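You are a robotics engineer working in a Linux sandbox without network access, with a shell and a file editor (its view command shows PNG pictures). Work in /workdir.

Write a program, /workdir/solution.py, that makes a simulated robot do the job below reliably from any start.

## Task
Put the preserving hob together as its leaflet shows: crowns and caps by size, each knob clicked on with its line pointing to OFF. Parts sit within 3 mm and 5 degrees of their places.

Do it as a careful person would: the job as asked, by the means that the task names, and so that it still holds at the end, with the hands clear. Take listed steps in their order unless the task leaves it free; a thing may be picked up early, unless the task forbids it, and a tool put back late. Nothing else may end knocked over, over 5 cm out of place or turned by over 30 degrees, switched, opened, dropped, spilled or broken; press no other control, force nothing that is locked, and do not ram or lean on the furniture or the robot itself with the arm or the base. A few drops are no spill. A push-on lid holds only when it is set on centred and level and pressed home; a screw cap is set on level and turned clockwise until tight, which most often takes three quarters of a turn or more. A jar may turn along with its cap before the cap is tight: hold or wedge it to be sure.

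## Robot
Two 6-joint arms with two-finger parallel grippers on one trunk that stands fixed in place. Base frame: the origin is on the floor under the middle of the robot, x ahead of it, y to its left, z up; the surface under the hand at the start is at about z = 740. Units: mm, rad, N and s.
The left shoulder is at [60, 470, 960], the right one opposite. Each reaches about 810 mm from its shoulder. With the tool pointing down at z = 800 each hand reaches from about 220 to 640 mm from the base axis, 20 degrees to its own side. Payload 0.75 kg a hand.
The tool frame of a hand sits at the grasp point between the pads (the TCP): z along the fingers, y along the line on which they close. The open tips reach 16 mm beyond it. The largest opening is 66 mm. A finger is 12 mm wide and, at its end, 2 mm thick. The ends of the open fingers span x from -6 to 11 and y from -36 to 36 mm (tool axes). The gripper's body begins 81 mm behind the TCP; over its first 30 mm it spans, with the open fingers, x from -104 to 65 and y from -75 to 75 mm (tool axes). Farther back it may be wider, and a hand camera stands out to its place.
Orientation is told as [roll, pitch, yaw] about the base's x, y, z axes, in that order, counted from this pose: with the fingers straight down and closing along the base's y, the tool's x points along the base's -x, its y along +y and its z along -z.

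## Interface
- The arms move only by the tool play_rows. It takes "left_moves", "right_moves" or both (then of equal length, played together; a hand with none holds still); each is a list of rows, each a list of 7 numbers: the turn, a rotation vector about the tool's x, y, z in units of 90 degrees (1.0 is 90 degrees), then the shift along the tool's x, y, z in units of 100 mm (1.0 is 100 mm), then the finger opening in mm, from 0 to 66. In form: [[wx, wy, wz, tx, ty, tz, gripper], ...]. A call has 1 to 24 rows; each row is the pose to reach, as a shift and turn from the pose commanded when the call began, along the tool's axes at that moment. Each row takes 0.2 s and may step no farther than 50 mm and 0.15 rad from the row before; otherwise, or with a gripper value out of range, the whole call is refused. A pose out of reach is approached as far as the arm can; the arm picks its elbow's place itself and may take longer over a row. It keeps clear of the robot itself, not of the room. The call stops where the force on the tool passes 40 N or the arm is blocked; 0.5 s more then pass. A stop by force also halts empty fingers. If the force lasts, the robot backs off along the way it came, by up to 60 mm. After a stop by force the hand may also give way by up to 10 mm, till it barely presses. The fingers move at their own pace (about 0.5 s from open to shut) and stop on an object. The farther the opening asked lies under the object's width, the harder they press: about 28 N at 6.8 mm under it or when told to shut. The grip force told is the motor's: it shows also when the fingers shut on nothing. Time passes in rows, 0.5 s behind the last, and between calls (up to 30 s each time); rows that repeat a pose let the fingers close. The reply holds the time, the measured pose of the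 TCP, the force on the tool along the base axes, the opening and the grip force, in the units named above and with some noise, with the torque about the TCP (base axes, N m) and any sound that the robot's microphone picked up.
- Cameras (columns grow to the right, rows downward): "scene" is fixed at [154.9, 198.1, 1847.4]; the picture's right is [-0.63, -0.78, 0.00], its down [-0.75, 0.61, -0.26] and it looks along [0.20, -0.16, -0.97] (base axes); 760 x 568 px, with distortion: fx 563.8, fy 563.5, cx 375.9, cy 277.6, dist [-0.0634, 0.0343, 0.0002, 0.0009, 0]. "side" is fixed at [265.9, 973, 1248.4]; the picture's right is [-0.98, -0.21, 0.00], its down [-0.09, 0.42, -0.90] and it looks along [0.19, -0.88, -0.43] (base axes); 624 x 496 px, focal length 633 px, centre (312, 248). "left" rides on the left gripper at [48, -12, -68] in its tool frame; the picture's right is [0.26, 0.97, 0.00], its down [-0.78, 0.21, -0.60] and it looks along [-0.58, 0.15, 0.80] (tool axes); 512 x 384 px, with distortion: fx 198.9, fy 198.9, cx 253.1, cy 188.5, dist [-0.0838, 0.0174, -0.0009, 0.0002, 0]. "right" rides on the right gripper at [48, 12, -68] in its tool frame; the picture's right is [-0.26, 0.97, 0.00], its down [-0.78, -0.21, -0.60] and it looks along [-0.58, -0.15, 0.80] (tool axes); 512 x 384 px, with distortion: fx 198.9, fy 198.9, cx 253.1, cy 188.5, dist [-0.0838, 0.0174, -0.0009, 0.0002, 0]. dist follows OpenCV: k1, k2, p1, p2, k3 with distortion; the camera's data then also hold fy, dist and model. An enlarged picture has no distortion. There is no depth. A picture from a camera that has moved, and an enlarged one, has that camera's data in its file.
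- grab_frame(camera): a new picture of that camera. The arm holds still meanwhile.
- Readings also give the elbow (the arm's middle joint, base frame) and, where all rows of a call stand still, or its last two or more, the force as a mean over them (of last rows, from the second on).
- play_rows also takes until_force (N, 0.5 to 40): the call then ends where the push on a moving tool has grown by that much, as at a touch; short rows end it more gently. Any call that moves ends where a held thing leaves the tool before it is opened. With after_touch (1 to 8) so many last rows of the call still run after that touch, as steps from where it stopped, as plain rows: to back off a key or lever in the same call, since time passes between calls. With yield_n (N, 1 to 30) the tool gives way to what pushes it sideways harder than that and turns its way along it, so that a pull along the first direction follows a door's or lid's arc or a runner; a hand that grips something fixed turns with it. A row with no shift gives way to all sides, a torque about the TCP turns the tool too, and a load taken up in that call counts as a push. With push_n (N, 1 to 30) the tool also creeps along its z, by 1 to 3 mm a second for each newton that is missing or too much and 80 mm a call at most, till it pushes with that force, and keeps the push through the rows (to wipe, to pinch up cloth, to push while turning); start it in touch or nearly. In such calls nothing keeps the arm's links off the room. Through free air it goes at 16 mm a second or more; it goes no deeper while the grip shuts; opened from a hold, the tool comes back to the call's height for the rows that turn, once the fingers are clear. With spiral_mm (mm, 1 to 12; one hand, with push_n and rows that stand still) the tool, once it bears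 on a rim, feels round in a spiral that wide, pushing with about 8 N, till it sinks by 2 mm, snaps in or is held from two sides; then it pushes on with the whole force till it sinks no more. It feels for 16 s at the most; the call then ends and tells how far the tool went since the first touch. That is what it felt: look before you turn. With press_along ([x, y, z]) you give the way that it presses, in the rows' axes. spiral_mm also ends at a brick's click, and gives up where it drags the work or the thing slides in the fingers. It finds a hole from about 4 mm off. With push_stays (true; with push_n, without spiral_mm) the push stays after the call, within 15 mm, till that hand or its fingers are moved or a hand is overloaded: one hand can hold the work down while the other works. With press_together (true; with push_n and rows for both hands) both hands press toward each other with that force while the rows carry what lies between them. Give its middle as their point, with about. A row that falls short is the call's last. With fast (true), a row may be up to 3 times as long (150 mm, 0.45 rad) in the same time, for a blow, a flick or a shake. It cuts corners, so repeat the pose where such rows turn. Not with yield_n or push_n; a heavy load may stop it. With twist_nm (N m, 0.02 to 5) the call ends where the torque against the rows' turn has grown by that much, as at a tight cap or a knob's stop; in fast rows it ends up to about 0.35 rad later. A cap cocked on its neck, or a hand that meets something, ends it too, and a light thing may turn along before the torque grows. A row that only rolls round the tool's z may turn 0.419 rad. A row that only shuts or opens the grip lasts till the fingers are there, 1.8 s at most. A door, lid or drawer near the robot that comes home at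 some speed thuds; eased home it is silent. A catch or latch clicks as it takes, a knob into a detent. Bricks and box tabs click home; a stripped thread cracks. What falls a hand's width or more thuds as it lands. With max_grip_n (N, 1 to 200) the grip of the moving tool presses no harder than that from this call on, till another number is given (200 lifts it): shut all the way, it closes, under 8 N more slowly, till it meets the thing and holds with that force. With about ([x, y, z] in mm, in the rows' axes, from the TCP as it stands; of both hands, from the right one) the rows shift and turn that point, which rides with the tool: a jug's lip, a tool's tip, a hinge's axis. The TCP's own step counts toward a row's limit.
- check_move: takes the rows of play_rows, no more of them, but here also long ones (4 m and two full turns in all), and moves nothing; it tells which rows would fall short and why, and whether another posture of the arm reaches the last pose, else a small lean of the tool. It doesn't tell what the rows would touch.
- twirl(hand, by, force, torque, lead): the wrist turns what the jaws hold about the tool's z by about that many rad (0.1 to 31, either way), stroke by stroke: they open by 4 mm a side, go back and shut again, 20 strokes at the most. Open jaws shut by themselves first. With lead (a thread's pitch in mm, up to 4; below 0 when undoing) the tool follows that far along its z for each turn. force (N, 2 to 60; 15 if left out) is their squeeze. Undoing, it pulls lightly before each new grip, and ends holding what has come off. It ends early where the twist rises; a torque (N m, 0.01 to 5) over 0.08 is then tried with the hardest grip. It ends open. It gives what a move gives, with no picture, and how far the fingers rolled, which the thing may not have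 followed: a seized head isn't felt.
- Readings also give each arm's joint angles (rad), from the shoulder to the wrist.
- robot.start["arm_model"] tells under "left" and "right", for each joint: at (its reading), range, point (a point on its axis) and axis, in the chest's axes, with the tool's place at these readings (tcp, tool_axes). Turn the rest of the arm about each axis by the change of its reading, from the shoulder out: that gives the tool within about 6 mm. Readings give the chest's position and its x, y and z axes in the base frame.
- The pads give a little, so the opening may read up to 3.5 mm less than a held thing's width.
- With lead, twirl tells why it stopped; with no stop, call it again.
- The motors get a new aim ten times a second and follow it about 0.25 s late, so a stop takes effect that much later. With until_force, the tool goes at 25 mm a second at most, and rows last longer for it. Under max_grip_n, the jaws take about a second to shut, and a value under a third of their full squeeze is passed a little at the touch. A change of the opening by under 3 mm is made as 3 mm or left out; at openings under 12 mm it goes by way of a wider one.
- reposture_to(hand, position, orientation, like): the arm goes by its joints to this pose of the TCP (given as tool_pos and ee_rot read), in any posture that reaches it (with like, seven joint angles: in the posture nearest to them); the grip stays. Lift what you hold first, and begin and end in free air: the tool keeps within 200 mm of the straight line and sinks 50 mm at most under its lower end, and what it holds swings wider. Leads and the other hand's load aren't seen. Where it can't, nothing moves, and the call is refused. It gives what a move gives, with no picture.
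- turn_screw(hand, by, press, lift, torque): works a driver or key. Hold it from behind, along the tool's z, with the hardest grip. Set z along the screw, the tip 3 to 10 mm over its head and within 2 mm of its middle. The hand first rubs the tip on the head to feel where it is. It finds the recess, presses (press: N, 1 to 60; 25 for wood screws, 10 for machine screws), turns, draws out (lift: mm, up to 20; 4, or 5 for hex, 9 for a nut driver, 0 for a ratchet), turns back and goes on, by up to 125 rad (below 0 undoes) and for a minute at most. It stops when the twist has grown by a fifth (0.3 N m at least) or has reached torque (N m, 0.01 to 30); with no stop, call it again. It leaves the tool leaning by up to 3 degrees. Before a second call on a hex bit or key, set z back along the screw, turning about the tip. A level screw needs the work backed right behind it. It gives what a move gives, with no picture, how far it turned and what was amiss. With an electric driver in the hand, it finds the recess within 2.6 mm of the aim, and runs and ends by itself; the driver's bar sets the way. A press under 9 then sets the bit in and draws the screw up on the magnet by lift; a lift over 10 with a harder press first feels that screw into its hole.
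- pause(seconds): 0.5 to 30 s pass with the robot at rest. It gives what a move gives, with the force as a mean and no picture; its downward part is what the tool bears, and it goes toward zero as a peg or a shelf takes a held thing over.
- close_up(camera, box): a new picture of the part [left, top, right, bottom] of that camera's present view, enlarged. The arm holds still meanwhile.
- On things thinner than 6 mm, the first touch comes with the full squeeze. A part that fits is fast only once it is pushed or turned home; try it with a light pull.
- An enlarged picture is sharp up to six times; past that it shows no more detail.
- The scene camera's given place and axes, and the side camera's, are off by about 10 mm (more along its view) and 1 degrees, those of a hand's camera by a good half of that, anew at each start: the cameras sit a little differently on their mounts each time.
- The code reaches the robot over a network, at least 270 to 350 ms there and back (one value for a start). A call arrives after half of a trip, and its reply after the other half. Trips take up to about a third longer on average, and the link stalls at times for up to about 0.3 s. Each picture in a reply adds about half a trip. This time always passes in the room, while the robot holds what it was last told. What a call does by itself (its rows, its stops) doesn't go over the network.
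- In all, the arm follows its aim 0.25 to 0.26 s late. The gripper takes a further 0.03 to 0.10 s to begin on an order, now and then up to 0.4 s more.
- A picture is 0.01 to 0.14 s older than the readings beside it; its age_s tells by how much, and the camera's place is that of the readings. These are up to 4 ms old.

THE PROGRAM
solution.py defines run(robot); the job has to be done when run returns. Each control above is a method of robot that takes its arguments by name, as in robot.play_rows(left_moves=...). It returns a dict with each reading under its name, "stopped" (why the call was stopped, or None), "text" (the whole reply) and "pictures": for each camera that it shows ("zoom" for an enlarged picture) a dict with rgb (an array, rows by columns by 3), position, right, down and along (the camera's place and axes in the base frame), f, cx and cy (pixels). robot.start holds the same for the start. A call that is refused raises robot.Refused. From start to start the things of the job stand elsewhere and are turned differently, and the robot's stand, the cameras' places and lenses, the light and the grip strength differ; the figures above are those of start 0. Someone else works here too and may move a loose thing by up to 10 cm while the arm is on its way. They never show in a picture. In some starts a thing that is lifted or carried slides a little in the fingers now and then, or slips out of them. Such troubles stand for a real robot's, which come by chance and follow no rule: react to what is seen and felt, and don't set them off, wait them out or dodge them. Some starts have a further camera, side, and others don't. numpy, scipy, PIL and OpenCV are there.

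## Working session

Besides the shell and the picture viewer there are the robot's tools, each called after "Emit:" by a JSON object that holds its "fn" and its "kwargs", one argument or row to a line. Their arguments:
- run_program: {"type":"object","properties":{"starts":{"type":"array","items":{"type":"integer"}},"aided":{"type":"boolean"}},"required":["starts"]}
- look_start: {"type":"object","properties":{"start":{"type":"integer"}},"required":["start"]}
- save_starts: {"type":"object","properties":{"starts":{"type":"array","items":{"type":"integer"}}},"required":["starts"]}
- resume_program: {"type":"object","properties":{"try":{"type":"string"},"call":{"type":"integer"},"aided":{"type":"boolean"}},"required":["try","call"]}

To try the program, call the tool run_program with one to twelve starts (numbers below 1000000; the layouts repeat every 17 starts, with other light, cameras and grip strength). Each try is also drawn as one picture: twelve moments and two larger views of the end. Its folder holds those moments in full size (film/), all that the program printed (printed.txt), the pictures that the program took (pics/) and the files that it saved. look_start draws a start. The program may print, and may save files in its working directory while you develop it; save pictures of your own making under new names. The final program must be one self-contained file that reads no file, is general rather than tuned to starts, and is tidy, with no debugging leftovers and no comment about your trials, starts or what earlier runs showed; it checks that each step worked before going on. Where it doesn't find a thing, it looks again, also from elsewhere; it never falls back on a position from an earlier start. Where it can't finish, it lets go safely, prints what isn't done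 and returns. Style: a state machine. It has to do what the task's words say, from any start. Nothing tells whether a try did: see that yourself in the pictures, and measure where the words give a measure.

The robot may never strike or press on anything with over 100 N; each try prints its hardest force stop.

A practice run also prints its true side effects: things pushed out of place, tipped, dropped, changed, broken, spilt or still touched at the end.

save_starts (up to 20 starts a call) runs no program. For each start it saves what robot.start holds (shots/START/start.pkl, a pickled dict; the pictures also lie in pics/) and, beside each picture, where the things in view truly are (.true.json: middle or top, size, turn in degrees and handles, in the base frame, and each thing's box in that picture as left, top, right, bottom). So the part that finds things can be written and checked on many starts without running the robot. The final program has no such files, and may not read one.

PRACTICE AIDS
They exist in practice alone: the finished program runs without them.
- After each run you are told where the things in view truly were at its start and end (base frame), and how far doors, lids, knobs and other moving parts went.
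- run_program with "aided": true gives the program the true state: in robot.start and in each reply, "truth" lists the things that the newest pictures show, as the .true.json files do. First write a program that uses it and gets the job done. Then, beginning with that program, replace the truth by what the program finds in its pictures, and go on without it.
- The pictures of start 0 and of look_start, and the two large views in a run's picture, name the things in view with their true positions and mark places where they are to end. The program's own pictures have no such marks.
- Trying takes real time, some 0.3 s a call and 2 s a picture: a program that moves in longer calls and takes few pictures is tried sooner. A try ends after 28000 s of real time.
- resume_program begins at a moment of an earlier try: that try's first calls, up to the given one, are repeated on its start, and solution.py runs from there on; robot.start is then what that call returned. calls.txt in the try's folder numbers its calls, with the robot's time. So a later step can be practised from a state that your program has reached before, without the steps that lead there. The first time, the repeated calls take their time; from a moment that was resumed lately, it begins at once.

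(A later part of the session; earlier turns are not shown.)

```bash
cd /workdir; cat src/c_things.py src/d_arm.py
```

```text
# ---------------------------------------------------------------- the hob, its parts and the hand

TABLE = 740.
DECK, PLATE = 42., 47.                                   # heights of the hob's top and plates over the table
BURNERS = {'large': (125., 29.), 'small': (0., 21.), 'medium': (-125., 25.)}    # y on the hob, crown radius
BURNER_X, STEM_X = 30., -66.
SLANTS = (0, 8, 16, 23, 29, 35, 40, 45, 50)              # tilts of the hand on an upright part, in degrees
TILTS = (*SLANTS, 70, 90, 110, 130, 135, 140, -8, -16, -23, -29, -35, -45, -70, -90, -110, -135)


def prism(x=0., y=0., half=(0., 0.), radius=0., top=0.):
    """An obstacle: a rounded upright block, solid down to the table."""
    return x, y, *half, radius, top


@dataclass(eq=False)
class Grip:
    """A place on a part where the fingers may hold it."""
    point: tuple            # midway between the two contacts
    width: float
    price: float = 0.       # how much worse it is than the best grip
    final: bool = True      # whether it will do for putting the part on its seat
    yaws: tuple = (0,)      # how the hand may face about the part's axis, in degrees
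    tilts: tuple = TILTS    # and how it may be tilted from that axis
    roll: float = 0.        # 90 where the fingers close along that axis


@dataclass(eq=False)
class Kind:
    """What is known about one sort of part. Its frame is at the middle of its foot."""
    name: str
    shape: list
    prisms: list
    radius: float
    height: float
    symmetry: int           # how many turns about z look alike; 0 for a round part
    least_share: float      # of its edges must be found from above for it to count as seen
    grips: list
    seats: list             # its places, in the hob's frame
    depth: float            # how far it sinks from first meeting its seat
    let_go: float           # how far above its seat the fingers may open


def tube_kind():
    shape = [Piece(lathe([(7.5, 0), (9, 1.5), (9, 24)]), 'brass', 1.),
             Piece(lathe([(10.5, 24), (10.5, 41), (8.5, 43)]), 'brass', 1.),
             Piece(lathe([(5.25, 43), (5.25, 43.01)], sides=24), 'black', decal=True)]
    grips = [Grip((0, 0, 33), 21), Grip((0, 0, 39), 21, price=2),
             Grip((0, 0, 21.5), 43, price=6, final=False, yaws=(0, 180), tilts=(0,), roll=90)]
    return Kind('mixer tube', shape, [prism(radius=10.5, top=43)], radius=10.5, height=43, symmetry=0,
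                least_share=.3, grips=grips, depth=25, let_go=11,
                seats=[(BURNER_X, y, PLATE - 25) for y, _ in BURNERS.values()])


def crown_kind(size):
    y, r = BURNERS[size]
    shape = [Piece(lathe([(r - 6.5, 0), (r - 5.5, 1), (r - 5.5, 7)]), None),
             Piece(lathe([(r, 7), (r, 25)]), 'grey', creases=True),
             Piece(lathe([(12.5, 25), (12.5, 25.01)]), 'grey', decal=True)]
    return Kind(size + ' crown', shape, [prism(radius=r, top=25)], radius=r, height=25, symmetry=0,
                least_share=.55, grips=[Grip((0, 0, 16.5), 2 * r)], depth=17, let_go=0,
                seats=[(BURNER_X, y, PLATE + 1)])


def cap_kind(size):
    y, r = BURNERS[size][0], BURNERS[size][1] + 1
    shape = [Piece(lathe([(9.5, 0), (10.5, 1), (10.5, 6)]), 'black'),
             Piece(lathe([(r, 6), (r, 13), (.7 * r, 14.4), (.35 * r, 15.2), (1, 15.5)]), 'black')]
    grips = [Grip((0, 0, 9.5), 2 * r), Grip((0, 0, 7.5), 2 * r, price=2, final=False, tilts=(130, 135, 140))]
    return Kind(size + ' cap', shape, [prism(radius=r, top=15.5)], radius=r, height=15.5, symmetry=0,
                least_share=.65, grips=grips, depth=6, let_go=0, seats=[(BURNER_X, y, PLATE + 20)])


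def support_kind():
    side = [block((48.2, 55), (-55, 55), (0, 8.3)), block((48.4, 54.5), (-3.3, 3.3), (8.3, 50.9)),
            block((18.3, 54.5), (-3.3, 3.3), (43.9, 50.9))]
    shape = [Piece(carry(spin(2, k * np.pi / 2), corners), 'black', 3.) for k in range(4) for corners in side]
    prisms = [p for s in (1, -1) for p in (
        prism(s * 36.5, 0, (18.5, 3.5), top=52), prism(0, s * 36.5, (3.5, 18.5), top=52),
        prism(s * 51.5, 0, (3.5, 55), top=8), prism(0, s * 51.5, (55, 3.5), top=8))]
    return Kind('pan support', shape, prisms, radius=78, height=52, symmetry=4,
                least_share=.65, grips=[Grip((-28, 0, 46.5), 7, tilts=SLANTS)], depth=5, let_go=0,
                seats=[(BURNER_X, y, DECK) for y, _ in BURNERS.values()])


def knob_kind():
    ridge = np.vstack([block((-17, 17), (-4, 4), (13, 25)), block((-15, 15), (-6, 6), (13, 25)),
                       block((-15, 15), (-4, 4), (27,))])
    shape = [Piece(lathe([(18, 0), (18, 13.5)]), 'black'), Piece(ridge, 'black'),
             Piece(block((3.5, 15.5), (-1.25, 1.25), (27, 27.01)), 'white', .7, decal=True)]
    grips = [Grip((0, 0, 21), 12, yaws=(0, 180), tilts=tuple(tilt for tilt in TILTS if abs(tilt) <= 35)),
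             Grip((0, 0, 8), 36, price=3, final=False, yaws=tuple(range(0, 360, 30)), tilts=(45, 90, 135))]
    return Kind('knob', shape, [prism(radius=18, top=13.5), prism(half=(17, 6), top=27)], radius=18, height=27,
                symmetry=1, least_share=.65, grips=grips, depth=12, let_go=1.5,
                seats=[(STEM_X, y, DECK + .3) for y, _ in BURNERS.values()])


TUBE, SUPPORT, KNOB = tube_kind(), support_kind(), knob_kind()
CROWNS, CAPS = [crown_kind(size) for size in BURNERS], [cap_kind(size) for size in BURNERS]
STEPS = [[TUBE], CROWNS, CAPS, [SUPPORT], [KNOB]]        # in the leaflet's order
KINDS = [kind for step in STEPS for kind in step]


def hob_model():
    shape = [Piece(block((-100, 100), (-195, 195), (8, DECK)), 'red', 6.)]
    prisms = [prism(half=(100, 195), top=DECK), prism(0, -205, (100, 10), top=30)]
    for y, r in BURNERS.values():
        plate = (BURNER_X - 47, BURNER_X + 47), (y - 47, y + 47)
        shape += [
            Piece(block(*plate, (PLATE - .01, PLATE)), 'steel', 4., True),
            Piece(block(*plate, (DECK, PLATE - .05)), None, 50.),
            Piece(block((-45, -39), (y - 1.2, y + 1.2), (DECK, DECK + .01)), 'white', 1.5, True),
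            Piece(lathe([(3, DECK), (3, DECK + 11), (2, DECK + 12)], STEM_X, y, 16), 'brass', 1.5),
            Piece(lathe([(r + 2, PLATE), (r + 2, PLATE + 8)], BURNER_X, y, 16), None, 50.),
            Piece(lathe([(2.5, PLATE), (2.5, PLATE + 20)], BURNER_X + 27, y - 26, 6), None, 50.)]
        prisms += [prism(BURNER_X, y, (47, 47), top=PLATE), prism(BURNER_X, y, radius=r + 2, top=PLATE + 8),
                   prism(BURNER_X + 27, y - 26, radius=2.5, top=PLATE + 20), prism(STEM_X, y, radius=3, top=DECK + 12)]
    return shape, prisms


HOB, HOB_PRISMS = hob_model()
LEAFLET = [Piece(carry(spin(1, .61), block((0, .5), (-213, 213), (0, 297))), 'white', 8.)]     # it leans back
LEAFLET_PRISMS = [prism(97 + k * 20, 0, (100, 218), top=30 + k * 29) for k in range(9)]

# The hand's frame has the tool's axes and lies midway between the fingertips.
TIPS = pose((2.5, 0, 16))
MOUNTS = {'left': inv(TIPS) @ pose((47.7, -12.8, -67.8), (-.5435, -.419, 1.2638)),
          'right': inv(TIPS) @ pose((47.7, 12.8, -67.8), (-.448, -.582, 1.7592))}


def finger_corners(back):
    """Cross-section of the +y finger at a distance behind its tip, with the hand shut."""
    inner, outer = 4.95 + .368 * back, 4.95 + .193 * back
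    return np.vstack([block((-inner, inner), (.102 * back,), (-back,)),
                      block((-outer, outer), (1.8 + .446 * back,), (-back,))])


FINGER_ENDS = [Piece(np.vstack([finger_corners(0), finger_corners(30)]) * (1, s, 1), 'black', 1.) for s in (1, -1)]
FINGER_ROOTS = [Piece(np.vstack([finger_corners(30), finger_corners(72) + (1, 0, 0)]) * (1, s, 1), 'black', 50.)
                for s in (1, -1)]


def fingers_at(T, opening):
    """The fingers as things that block the view."""
    return [([end, root], T @ pose((0, s * opening / 2, 0)))
            for end, root, s in zip(FINGER_ENDS, FINGER_ROOTS, (1, -1))]


def finger_shape(opening):
    """The ends of both fingers, with only the edges that show against the background."""
    shape = [Piece(end.corners + (0, s * opening / 2, 0), 'black', 1.) for end, s in zip(FINGER_ENDS, (1, -1))]
    for piece in shape:
        piece.edges = piece.edges[piece.edges[:, 0, 2] > -29.5]
    return shape


# ---------------------------------------------------------------- arm kinematics and calibration

SHOULDERS = {'left': np.array([60., 470., 960.]), 'right': np.array([60., -470., 960.])}
UPPER_ARM, FOREARM, WRIST = 305.9, 299.5, 199.7
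DOWN = np.diag([-1., 1., -1., 1.])                       # the tool with zero roll, pitch and yaw
FLANGE = pose((WRIST, 0, 0)) @ spin(1, np.pi / 2)


def forward(q):
    """Tool pose from the shoulder for the joint angles (waist, shoulder, elbow, roll, pitch, roll)."""
    q = np.moveaxis(q, -1, 0)
    return (spin(2, q[0]) @ spin(1, q[1]) @ pose((UPPER_ARM, 0, 0)) @ spin(1, q[2]) @ pose((FOREARM, 0, 0))
            @ spin(0, q[3]) @ spin(1, q[4]) @ spin(0, q[5]) @ FLANGE)


def backward(T):
    """Elbow-up joint angles for a tool pose from the shoulder; out of reach the elbow angle is zero."""
    wrist = T @ inv(FLANGE)
    x, y, z = np.moveaxis(wrist[..., :3, 3], -1, 0)
    waist = np.arctan2(y, x)
    elbow = np.arccos(np.clip((x * x + y * y + z * z - UPPER_ARM ** 2 - FOREARM ** 2) / (2 * UPPER_ARM * FOREARM), -1, 1))
    shoulder = -np.arctan2(z, np.hypot(x, y)) - np.arctan2(FOREARM * np.sin(elbow), UPPER_ARM + FOREARM * np.cos(elbow))
    m = spin(1, -shoulder - elbow) @ spin(2, -waist) @ wrist
    return np.stack([waist, shoulder, elbow, np.arctan2(m[..., 1, 0], -m[..., 2, 0]),
                     np.arccos(np.clip(m[..., 0, 0], -1, 1)), np.arctan2(m[..., 0, 1], m[..., 0, 2])], -1)


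class Calibration:
    """How the hand's true pose follows from the joint angles that the motors tell.

    The unknowns are the shoulder's pose, a slack at the hand, and for each joint an offset and a
    gain, with a sag under gravity at the shoulder and elbow."""

    SPREAD = np.r_[[15] * 2, 8, [.01] * 2, .025, [1.5] * 3, [.01] * 3, [.03] * 3, [.04] * 3, [.015] * 6, [.03] * 2]
    TYPICAL = np.array([0, -.8, 1.1, 0, 1.2, 0])

    def __init__(self, side):
        self.shoulder = pose(SHOULDERS[side])
        self.values = np.zeros(len(self.SPREAD))
        self.sightings = []

    def joint_error(self, q, v):
        error = v[12:18] + v[18:24] * (q - self.TYPICAL)
        error[..., 1] += v[24] * (np.cos(q[..., 1]) - np.cos(self.TYPICAL[1]))
        error[..., 2] += v[25] * (np.cos(q[..., 1] + q[..., 2]) - 1)
        return error

    def ends(self, v):
        return self.shoulder @ pose(v[:3], v[3:6]), TIPS @ pose(v[6:9], v[9:12])

    def hand(self, q, v=None):
        v = self.values if v is None else v
        base, tips = self.ends(v)
        return base @ forward(q + self.joint_error(q, v)) @ tips

    def joints(self, hand):
        base, tips = self.ends(self.values)
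        q = true = backward(inv(base) @ hand @ inv(tips))
        for _ in range(3):
            q = true - self.joint_error(q, self.values)
        q[..., 2] *= true[..., 2] > 0
        return q

    def learn(self, q, hand, info):
        """Take in that the hand was seen at a pose, with that information in its own frame."""
        slop = np.diag(np.r_[[.5] * 3, [.003] * 3] ** 2)
        cover = np.linalg.inv(info + np.diag(np.r_[[1e-4] * 3, [1.] * 3])) + slop
        self.sightings.append((q, inv(hand), np.linalg.cholesky(np.linalg.inv(cover)).T))
        qs, backs, roots = map(np.array, zip(*self.sightings))
        misses = lambda v: (roots @ twist(backs @ self.hand(qs, v))[..., None])[..., 0]
        for _ in range(3):
            miss = misses(self.values)
            weight = np.repeat(1 / np.sqrt(1 + (miss ** 2).sum(1) / 30), 6)
            slope = np.array([(misses(self.values + step) - miss).ravel() * 1e3 * weight
                              for step in np.diag(self.SPREAD) * 1e-3])
            self.values -= self.SPREAD * np.linalg.solve(
                slope @ slope.T + np.eye(len(slope)), slope @ (miss.ravel() * weight) + self.values / self.SPREAD)


def fit_mount(pictures, side, opening):
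    """The hand camera's pose on the hand, from the fingers in its pictures, and how well they fit."""
    views, shape = [View(picture, MOUNTS[side]) for picture in pictures], finger_shape(opening)
    spread = np.r_[[7] * 3, [.01] * 3]
    fits = [Fit(views, shape, np.eye(4), spread, (12, 8, 4, 2, 1, .6), MOUNTS[side],
                begin=pose(MOUNTS[side][:3, :3] @ (dx, dy, 0)))
            for dx, dy in ((0, 0), (9, 0), (-9, 0), (0, 9), (0, -9))]
    best = max(fits, key=lambda fit: fit.count)
    return inv(best.T) @ MOUNTS[side], best.share
```

```bash
cd /workdir; cat src/e_scene.py src/f_move.py
```

```text
# ---------------------------------------------------------------- the scene camera

WORK_AREA = np.array([(215., -580.), (860., 670.)])      # corners of the part of the table that is searched
MAP_SCALE = 1.4                                          # pixels per mm of the view from straight above


def zoom_box(picture, centre, factor):
    """The box about a pixel that enlarges the picture by a factor."""
    size = np.array(picture['rgb'].shape[1::-1])
    half = size / factor / 2
    centre = np.clip(centre, half, size - half)
    return [int(v) for v in np.r_[centre - half, centre + half].round()]


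def level(T, z):
    """The pose set upright at a height."""
    return pose((*T[:2, 3], z), (0, 0, heading(T)))


def rough_hob(view):
    """The hob's pose from the red patch of its size, or None."""
    red = cv2.morphologyEx((likeness(view.rgb, 'red') > .45).astype(np.uint8), cv2.MORPH_OPEN, np.ones((3, 3)))
    best, least = None, 90.
    for contour in cv2.findContours(red, cv2.RETR_EXTERNAL, cv2.CHAIN_APPROX_NONE)[0]:
        if len(contour) > 100:
            rim = view.on_plane(contour[:, 0], TABLE + .7 * DECK)[:, :2]
            centre, size, angle = cv2.minAreaRect(rim.astype(np.float32))
            misfit = abs(min(size) - 205) + abs(max(size) - 395)
            if misfit < least and (WORK_AREA[0] < centre).all() and (centre < WORK_AREA[1]).all():
                yaw = wrap(np.radians(angle + 90 * (size[0] > size[1])), np.pi)
                best, least = pose((*centre, TABLE), (0, 0, yaw)), misfit
    return best


def from_above(views):
    """Join enlarged views of one camera into a picture that looks straight down on the work area."""
    eye = views[0].T[:3, 3]
    T = pose(eye)
    T[:3, :3] = [[0, -1, 0], [-1, 0, 0], [0, 0, -1]]
    width, height = ((WORK_AREA[1] - WORK_AREA[0])[::-1] * MAP_SCALE).astype(int)
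    cy, cx = (WORK_AREA[1] - eye[:2]) * MAP_SCALE + .5
    rgb = np.full((height, width, 3), 128)
    top = View({'rgb': rgb, 'f': MAP_SCALE * (eye[2] - TABLE), 'cx': cx, 'cy': cy}, T, views[0].blockers)
    for view in views:
        warp = top.matrix @ T[:3, :3].T @ view.T[:3, :3] @ inv(view.matrix) @ [[1, 0, 2], [0, 1, 2], [0, 0, 1]]
        cv2.warpPerspective(view.rgb[2:-2, 2:-2], warp, (width, height), top.rgb, borderMode=cv2.BORDER_TRANSPARENT)
    return top


def table_front(top, hob):
    """How far in front of the hob's middle the table ends."""
    xs = -np.arange(140., 400.)
    points = carry(hob, block(xs, np.arange(-200., 200., 4.), (0,))).reshape(len(xs), -1, 3)
    rgb = np.log(top.sample(top.project(points)) + 10)
    step = np.median(np.linalg.norm(rgb[3:] - rgb[:-3], axis=2), axis=1)
    ends = (step > .3) | ~top.shows(points[3:]).all(1)
    return -xs[ends.argmax() if ends.any() else -1]


def find_leaflet(top, hob):
    """The pose of the leaflet's foot, behind the hob."""
    fits = [Fit([top], LEAFLET, hob @ pose((x, y, 0), (0, 0, yaw)), np.r_[40, 40, 0, 0, 0, .15], (40, 25, 12, 6, 3))
            for x in (150, 200) for y in (-100, -50, 0, 50, 100) for yaw in (-.13, .13)]
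    return max(fits, key=lambda fit: fit.count).T


def flat_marks(kind):
    """Edges that look the same from anywhere above: their colour, height, and points and normals for each turn."""
    a = np.arange(24) * np.pi / 12
    ring = np.c_[np.cos(a), np.sin(a)]
    if kind is SUPPORT:
        side = np.array([(x, y, nx, 0) for x, nx in ((55.5, 1), (47.3, -1)) for y in (-40, -27, -14, 14, 27, 40)])
        turns = np.arange(20) * np.pi / 40
        frames = [spin(2, turn + np.arange(4) * np.pi / 2)[:, :2, :2].transpose(0, 2, 1) for turn in turns]
        return 'black', 4, [(t, np.vstack(side[:, :2] @ f), np.vstack(side[:, 2:] @ f)) for t, f in zip(turns, frames)]
    if kind in CROWNS:
        return 'grey', 25, [(0, np.vstack([ring * kind.radius, ring * 12]), np.vstack([ring, ring]))]
    return ('brass', 34, [(0, ring * 10.5, ring)]) if kind is TUBE else ('black', 9, [(0, ring * kind.radius, ring)])


def slopes(rgb, colour):
    """The gradient of the likeness to a colour, cut off at length 1."""
    gy, gx = np.gradient(likeness(cv2.GaussianBlur(rgb, (0, 0), .7), colour))
    return np.array([gx, gy]) / (np.hypot(abs(gx), abs(gy)) + .05)


def shrunk(view, factor):
    return cv2.resize(view.rgb, None, fx=1 / factor, fy=1 / factor, interpolation=cv2.INTER_AREA)


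def candidates(top, kind, count):
    """The most likely poses of a kind of part that stands on the table."""
    colour, height, hypotheses = flat_marks(kind)
    small = shrunk(top, 2)
    gx, gy = np.pad(slopes(small, colour), ((0, 0), (70, 70), (70, 70)))
    scale = top.scale((TABLE + height) * UP) / 2
    scores = np.zeros((len(hypotheses), *small.shape[:2]), np.float32)
    for score, (_, points, normals) in zip(scores, hypotheses):
        for (row, column), (nx, ny) in zip((70 - points * scale).round().astype(int), normals):
            window = np.s_[row:row + small.shape[0], column:column + small.shape[1]]
            drop = gy[window] * np.float32(nx) + gx[window] * np.float32(ny)
            score += abs(drop) if colour == 'grey' else drop
    best = scores.max(0) / len(hypotheses[0][1])
    rows, columns = np.nonzero((best >= cv2.dilate(best, np.ones((11, 11)))) & (best > .22))
    order = np.argsort(-best[rows, columns])[:count]
    return [pose((*top.on_plane((2 * column + .5, 2 * row + .5), TABLE + height)[0, :2], TABLE),
                 (0, 0, hypotheses[scores[:, row, column].argmax()][0]))
            for row, column in zip(rows[order], columns[order])]


def knob_turn(view, T, count):
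    """Of so many turns of the knob's pose, the one whose line lies on the brightest stripe of its top."""
    turned = T @ turns(count)
    stripe = block((6, 8, 10, 12, 14), (0,), (KNOB.height,))
    return turned[view.sample(view.project(carry(turned, stripe))).min(2).mean(1).argmax()]


def looks_right(view, kind, T):
    """Whether the picture has the colours that a loose part of this kind would give it."""
    def ring(radius, z):
        return view.sample(view.project(carry(T, lathe([(radius, z)], sides=16)))[None])[0]

    def light(radius, z):
        return np.median(ring(radius, z).max(1))

    def brass(radius, z):
        return np.median(likeness(ring(radius, z), 'brass'))

    around = np.percentile(ring(kind.radius + 14, 9).max(1), 70)
    if kind is TUBE:
        return brass(7.5, 43) > brass(25, 43) + .1 and light(2.5, 43) < .7 * light(7.5, 43)
    if kind in CROWNS:
        return light(6, 25) < .8 * light(17, 25) and light(17, 25) > .55 * around
    return kind is SUPPORT or light(.75 * kind.radius, 13.5) < .68 * around


def fit_standing(view, kind, guess, things):
    """Fit a part that stands level near the guess."""
    spread = np.r_[4, 4, 0, 0, 0, .1 * bool(kind.symmetry)]
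    if kind is KNOB:
        guess = knob_turn(view, Fit([view], kind.shape[:1], guess, spread * (1, 1, 1, 1, 1, 0), (4, 2)).T, 72)
    return Fit([view], kind.shape, guess, spread, (5 if kind is TUBE else 3, 2, 2), blockers=things)


def standing_parts(top, world):
    """Parts of the missing kinds that stand on the table, the surest first."""
    found = []
    for kind in world.missing():
        for guess in candidates(top, kind, 12):
            if not world.over_hob(guess):
                fit = fit_standing(top, kind, guess, [(HOB, world.hob)])
                if fit.share > kind.least_share and looks_right(top, kind, fit.T):
                    found.append((fit.share, Part(kind, fit.T)))
    return [part for _, part in sorted(found, key=lambda entry: -entry[0])]


def stands_there(top, part, world):
    """Whether the picture shows the part as it is believed to stand."""
    fit = fit_standing(top, part.kind, part.T, world.blockers(part.T, part))
    turned = abs(heading(inv(part.T) @ fit.T))
    return fit.share > part.kind.least_share and apart(fit.T, part.T) < 3 and turned < .09


def attitudes(kind):
    """The ways in which a part may have come to lie."""
    leans = (0, 14, 28) if kind is SUPPORT else (0, 20, 90, 132, 180) if kind is KNOB else (0, 20, 90, 180)
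    twists = np.arange(0, 90, 15) if kind is SUPPORT else np.arange(0, 360, 45) if kind is KNOB else [0]
    return [spin(2, np.radians(way)) @ spin(1, np.radians(angle)) @ spin(2, np.radians(turn))
            for angle in leans for turn in twists
            for way in (range(0, 360, 20 if angle == 90 and not kind.symmetry else 45) if angle % 180 else [0])]


def find_fallen(view, kind, px, reach, world, without=None):
    """The best fit of a part that lies in any way within `reach` mm of what the view shows at a pixel."""
    floor = world.floor(view.on_plane(px, TABLE + DECK)[0], without)
    middle = view.on_plane(px, floor + kind.height / 2)[0]
    things, factor = world.blockers(pose(middle), without), max(1., 1.5 * view.scale(middle))
    small = shrunk(view, factor)
    slope = {piece.colour: slopes(small, piece.colour) for piece in kind.shape if piece.colour}
    steps = np.arange(-reach, reach + 1, 1.5)
    shifts = block(steps, steps, (0,)) @ view.T[:3, :3].T
    guesses = []
    for z in {floor, min(floor, TABLE + DECK)}:
        for T in attitudes(kind):
            points = carry(T, part_points(kind))
            centre = (points.max(0) + points.min(0)) / 2
            height = z + centre[2] - points[:, 2].min()
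            place = view.on_plane(px, height)[0]
            T = pose(place - centre) @ T
            point, normal, colours = outline(view, kind.shape, T)
            moved = view.project(place + shifts) - px
            score = np.zeros(len(shifts))
            some = slice(None, None, len(point) // 50 + 1)
            for at, (nx, ny), colour in zip(view.project(carry(T, point[some])), normal[some], colours[some]):
                column, row = np.clip((at + moved + .5) / factor, 0, np.array(small.shape[1::-1]) - 1).astype(int).T
                drop = -nx * slope[colour][0, row, column] - ny * slope[colour][1, row, column]
                score += abs(drop) if colour == 'grey' else drop
            shift = view.on_plane(px + moved[score.argmax()], height)[0] - place
            guesses.append((score.max() / max(len(point[some]), 20), pose(shift) @ T, pose(place + shift)))
    guesses.sort(key=lambda guess: -guess[0])
    rocking = .15 if kind is KNOB else .02
    resting = max((Fit([view], kind.shape, T, np.r_[5, 5, .7, rocking, rocking, .2], (4, 2.5, 1.5, 1), pivot, things)
                   for _, T, pivot in guesses[:10]), key=Fit.merit)
    propped = Fit([view], kind.shape, resting.T, np.r_[[5] * 3, [.15] * 3], (4, 2.5, 1.5, 1), blockers=things)
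    return propped if propped.merit() > 1.4 * resting.merit() else resting


def fallen_parts(top, before, world):
    """Parts of the missing kinds that lie where the picture has changed, the surest first."""
    now, then = (np.log(cv2.GaussianBlur(view.rgb, (0, 0), 2) + 20) for view in (top, before))
    change = now - then - np.median(now - then, axis=(0, 1))
    changed = cv2.morphologyEx((abs(change).max(2) > .15).astype(np.uint8), cv2.MORPH_CLOSE, np.ones((9, 9)))
    _, _, boxes, _ = cv2.connectedComponentsWithStats(changed)
    near = cv2.dilate(changed, np.ones((9, 9)))
    found = []
    for left, upper, width, height, area in sorted(boxes[1:], key=lambda box: -box[4])[:8]:
        for kind in world.missing() if area > 150 * MAP_SCALE ** 2 else ():
            reach = np.clip(max(width, height) / MAP_SCALE / 2 - kind.radius / 2, 10, 70)
            fit = find_fallen(top, kind, np.array([left + width / 2, upper + height / 2]), reach, world)
            column, row = np.clip(top.project(carry(fit.T, fit.points)), 0, top.size - 1).astype(int).T
            if fit.share > .5 and near[row, column].mean() > .6:
                found.append((fit.merit(), Part(kind, fit.T)))
    return [part for _, part in sorted(found, key=lambda entry: -entry[0])]


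class SceneCamera:
    """The fixed camera, set right against the hob."""

    def __init__(self, robot):
        self.robot = robot
        self.T = camera_pose(robot.start['pictures']['scene'])

    def whole(self):
        self.frame = self.robot.grab_frame(camera='scene')['pictures']['scene']
        return View(self.frame, self.T)

    def enlarged(self, px, factor):
        reply = self.robot.close_up(camera='scene', box=zoom_box(self.frame, px, factor))
        return View(reply['pictures']['zoom'], self.T)

    def near(self, point, factor):
        return self.enlarged(View(self.frame, self.T).project(np.asarray(point)), factor)

    def calibrate(self):
        """Find the hob and correct the camera's pose so that the hob stands on the table. None if not seen."""
        whole = self.whole()
        guess = rough_hob(whole)
        if guess is None:
            return None
        spread = np.r_[25, 25, 35, [.025] * 3]
        fit = Fit([whole], HOB, guess, spread, (25, 15, 8, 4, 2), self.T)
        views = [self.near(point, 4) for point in carry(fit.T, [(0, -110, DECK), (0, 110, DECK)])]
        fit = Fit(views, HOB, guess, spread, (5, 3, 1.5, .8, .5), self.T, begin=fit.T)
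        if fit.share < .5:
            return None
        hob = level(fit.T, TABLE)
        self.T = hob @ inv(fit.T) @ self.T
        return hob

    def overview(self):
        """A sharp picture of the work area from straight above."""
        whole = self.whole()
        xs, ys = (np.linspace(low + 20, high - 60, 25) for low, high in WORK_AREA.T)
        px = whole.project(block(xs, ys, (TABLE,)))
        px = px[((px > 0) & (px < whole.size)).all(1)]
        step = whole.size / 3 - 8
        cells = np.unique(((px - px.min(0)) // step), axis=0)
        return from_above([self.enlarged(px.min(0) + (cell + .5) * step, 3) for cell in cells])


# ---------------------------------------------------------------- moving an arm

OPEN = 66.
FULL_REACH = 597.                                        # shoulder to wrist, with the elbow still a little bent
WRIST_BEHIND = WRIST + TIPS[2, 3]                        # from the fingertips to the wrist
JOINT_RANGE = np.array([(-3, -3, .15, -3, .1, -3.02), (3, -.16, 2.85, 3, 2.17, 3.02)])


def hand_pose(position, yaw, tilt):
    """The hand facing along yaw, its fingers tilted forward from straight down."""
    return pose(position) @ spin(2, yaw) @ spin(1, -np.asarray(tilt)) @ DOWN


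def straight(start, end, count):
    change = twist(inv(start) @ end) * np.linspace(0, 1, count)[:, None]
    return start @ pose(change[:, :3], change[:, 3:])


def trail(q, trend):
    """How far the joints come to rest from their command, by sag and by friction against the way they went."""
    lever = np.linalg.norm(forward(q)[:2, 3]) / 500
    sag = np.array([0, .025 * lever - .004, .007, 0, .001, 0])
    return sag - trend * np.array([.0045, .003 + .0095 * lever, .0055, .001, .0015, .0045])


class Arm:
    """One arm: its commanded pose, its readings and its camera."""

    def __init__(self, robot, side):
        self.robot, self.side = robot, side
        self.calibration = Calibration(side)
        self.mount = MOUNTS[side]
        self.reply = robot.start
        self.command = self.reading()
        self.opening = OPEN
        self.trend = np.zeros(6)                         # the way each joint went last
        self.droop, self.droop_doubt = np.zeros(6), 1.   # sag beyond the expected, and how little it is known
        self.camera_offsets = []
        self.synced = False
        self.heard = ''                                  # what the microphone has picked up

    def reading(self):
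        roll, pitch, yaw = self.reply[self.side + '_ee_rot']
        return pose(self.reply[self.side + '_tool_pos']) @ spin(2, yaw) @ spin(1, pitch) @ spin(0, roll) @ DOWN

    def angles(self, tool):
        return backward(inv(self.calibration.shoulder) @ tool)

    def hand(self):
        return self.calibration.hand(self.angles(self.reading()))

    def width(self):
        return self.reply[self.side + '_grip_width']

    def within_reach(self, hands, point=(0, 0, 0)):
        """The hand poses, tilted about a point of the hand to keep the elbow bent and the wrist off its stop."""
        pivot, wrist = np.moveaxis(carry(hands, [point, (0, 0, -WRIST_BEHIND)]), -2, 0)
        inward, back = self.calibration.ends(self.calibration.values)[0][:3, 3] - pivot, wrist - pivot
        tilted = lambda angle: pose(pivot, unit(np.cross(back, inward)) * angle[..., None]) @ pose(-pivot) @ hands
        a, b = np.linalg.norm(inward, axis=-1), np.linalg.norm(back, axis=-1)
        widest = np.arccos(np.clip((a * a + b * b - FULL_REACH ** 2) / (2 * a * b), -1, 1))
        angle = np.maximum(np.arccos(np.clip((inward * back).sum(-1) / (a * b), -1, 1)) - widest, 0)
        for _ in range(4):
            angle = angle + .4 * np.maximum(self.calibration.joints(tilted(angle))[..., 4] - 2.1, 0)
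        return tilted(angle)

    def sweep(self, start, end):
        """Hand poses on which the joints turn evenly, but that the fingertips change their height evenly."""
        q = self.calibration.joints(self.within_reach(np.array([start, end])))
        path = self.calibration.hand(np.linspace(*q, 70))
        path[:, 2, 3] = np.linspace(start[2, 3], end[2, 3], len(path))
        return self.within_reach(path)

    def play(self, tools, **options):
        """Command the tool poses row by row. False if the robot stopped the move."""
        for first in range(0, len(tools), 24):
            rows = twist(inv(self.command) @ np.array(tools[first:first + 24]))
            moves = [[*(row[3:] * 2 / np.pi).tolist(), *(row[:3] / 100).tolist(), float(self.opening)] for row in rows]
            self.reply = self.robot.play_rows(**{self.side + '_moves': moves}, **options)
            self.heard += self.reply['text'].partition('heard:')[2].partition('\n')[0]
            if self.reply['stopped']:
                self.command, self.synced = self.reading(), False
                return False
            self.command = tools[first:first + 24][-1]
        return True

    def sync(self):
        """Make the commanded pose known again; the hand has to be in free air."""
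        q, self.trend = self.angles(self.reading()), np.zeros(6)
        tool = self.calibration.shoulder @ forward(np.clip(q - trail(q, self.trend), *JOINT_RANGE))
        angles = Rotation.from_matrix((tool @ DOWN)[:3, :3]).as_euler('xyz')
        try:
            self.reply = self.robot.reposture_to(
                hand=self.side, position=tool[:3, 3].tolist(), orientation=angles.tolist(),
                like=[float(a) for a in self.reply[self.side + '_joint angles']])
        except self.robot.Refused:
            return
        self.synced = not self.reply['stopped']
        self.command = tool if self.synced else self.reading()
        self.droop, self.droop_doubt = np.zeros(6), 1.

    def follow(self, path, step=42., free=True, **options):
        """Lead the hand along a dense path of true poses, at most `step` mm a row, allowing for sag and friction.

        False if the move was stopped, or if it was to be free of contact and has not got there."""
        path = self.within_reach(path)
        q = np.unwrap(self.calibration.joints(path), axis=0)
        now = self.angles(self.reading())
        last_leg = q[-1] - q[max(0, len(q) - 1 - max(1, len(q) // 8))]
        moving = abs(q[-1] - now) > .002
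        trend = np.where(abs(last_leg) > .002, np.sign(last_leg), np.where(moving, np.sign(q[-1] - now), self.trend))
        ramp = np.linspace(0, 1, len(q))[:, None] ** .3
        lead = (self.angles(self.command) - q[0]) * (1 - ramp) - (trail(q[-1], trend) + self.droop) * ramp
        aims = np.clip(q + lead, *JOINT_RANGE)
        tools = self.calibration.shoulder @ forward(aims)
        change = twist(inv(tools[:-1]) @ tools[1:])
        effort = np.maximum(np.linalg.norm(change[:, :3], axis=1) / step, np.linalg.norm(change[:, 3:], axis=1) / .135)
        effort = np.r_[0, np.cumsum(effort + 1e-9)]
        pace = np.ones(int(effort[-1]) + 1) if effort[-1] < 2 else np.r_[.5, np.ones(int(effort[-1])), .5, .2]
        marks = np.cumsum(pace) / pace.sum() * effort[-1]
        aims = np.stack([np.interp(marks, effort, column) for column in aims.T], 1)
        done = self.play(list(self.calibration.shoulder @ forward(np.vstack([aims, aims[-1]]))), **options)
        self.trend = trend
        self.droop_doubt += .15 + (abs(q[-1] - now).max() / .15) ** 2
        if done and free:
            done = np.linalg.norm(self.hand()[:3, 3] - path[-1, :3, 3]) < 22
            gain = self.droop_doubt = self.droop_doubt / (self.droop_doubt + 1)
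            miss = np.clip(self.angles(self.reading()) - q[-1], -.03, .03)
            self.droop = np.clip(self.droop + gain * miss, -.06, .06)
            self.synced &= done and abs(self.droop).max() < .035
        return done

    def swing(self, end):
        """Move the hand round the shoulder, through air that is known to be free."""
        return self.follow(self.sweep(self.hand(), end))

    def shift(self, target, step=42., **options):
        """Move the hand in a straight line."""
        return self.follow(straight(self.hand(), target, 25), step, **options)

    def settle(self, target, slack, tries, point=(0, 0, 0)):
        """Bring a point of the hand near to where the target pose has it, by the slack in x, y, z and yaw."""
        for _ in range(tries):
            hand = self.hand()
            miss = np.r_[carry(hand, [point])[0] - carry(target, [point])[0], heading(hand @ inv(target))]
            if (abs(miss) < slack).all():
                break
            if not self.shift(target):
                return False
        return True

    def relax(self):
        """Command the arm to where it is, so that it neither presses nor pulls."""
        q, self.trend = self.angles(self.reading()), np.zeros(6)
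        rest = self.calibration.shoulder @ forward(q - trail(q, self.trend) - self.droop)
        return self.play(list(straight(self.command, rest, 4)[1:]))

    def grip(self, opening):
        self.opening = opening
        self.droop_doubt += 2
        return self.play([self.command] * 2)

    def push(self):
        """The force with which the hand presses down."""
        return self.reply[self.side + '_wrist_force'][2]

    def clicked(self):
        """Whether something has been heard to snap on, and not to pop off since."""
        return max(self.heard.rfind('snap'), self.heard.rfind('click')) > self.heard.rfind('pop')

    def view(self, picture, q):
        """The view of a picture that this hand's camera took at these joint angles."""
        hand = self.calibration.hand(q)
        view = View(picture, hand @ self.mount, fingers_at(hand, self.width()))
        view.hand, view.q = hand, q
        return view

    def angles_in(self, picture):
        """The joint angles at which the camera was where the picture says."""
        tool = camera_pose(picture) @ inv(TIPS @ MOUNTS[self.side])
        self.camera_offsets.append(self.reading()[:3, 3] - tool[:3, 3])
        return self.angles(pose(np.median(self.camera_offsets, axis=0)) @ tool)

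    def look(self):
        picture = self.robot.grab_frame(camera=self.side)['pictures'][self.side]
        return self.view(picture, self.angles_in(picture))

    def look_closer(self, whole, points):
        """An enlarged view of the region that the points take up in the whole view."""
        px = np.clip(whole.project(points), 0, whole.size)
        factor = np.clip((whole.size / (np.ptp(px, axis=0) + 30)).min(), 1.3, 4)
        box = zoom_box(whole.picture, (px.min(0) + px.max(0)) / 2, factor)
        picture = self.robot.close_up(camera=self.side, box=box)['pictures']['zoom']
        return self.view(picture, self.angles_in(picture))

    def parking(self):
        y = np.sign(SHOULDERS[self.side][1])
        return hand_pose((40, 200 * y, 985), np.arctan2(-270 * y, -20), 0)
```

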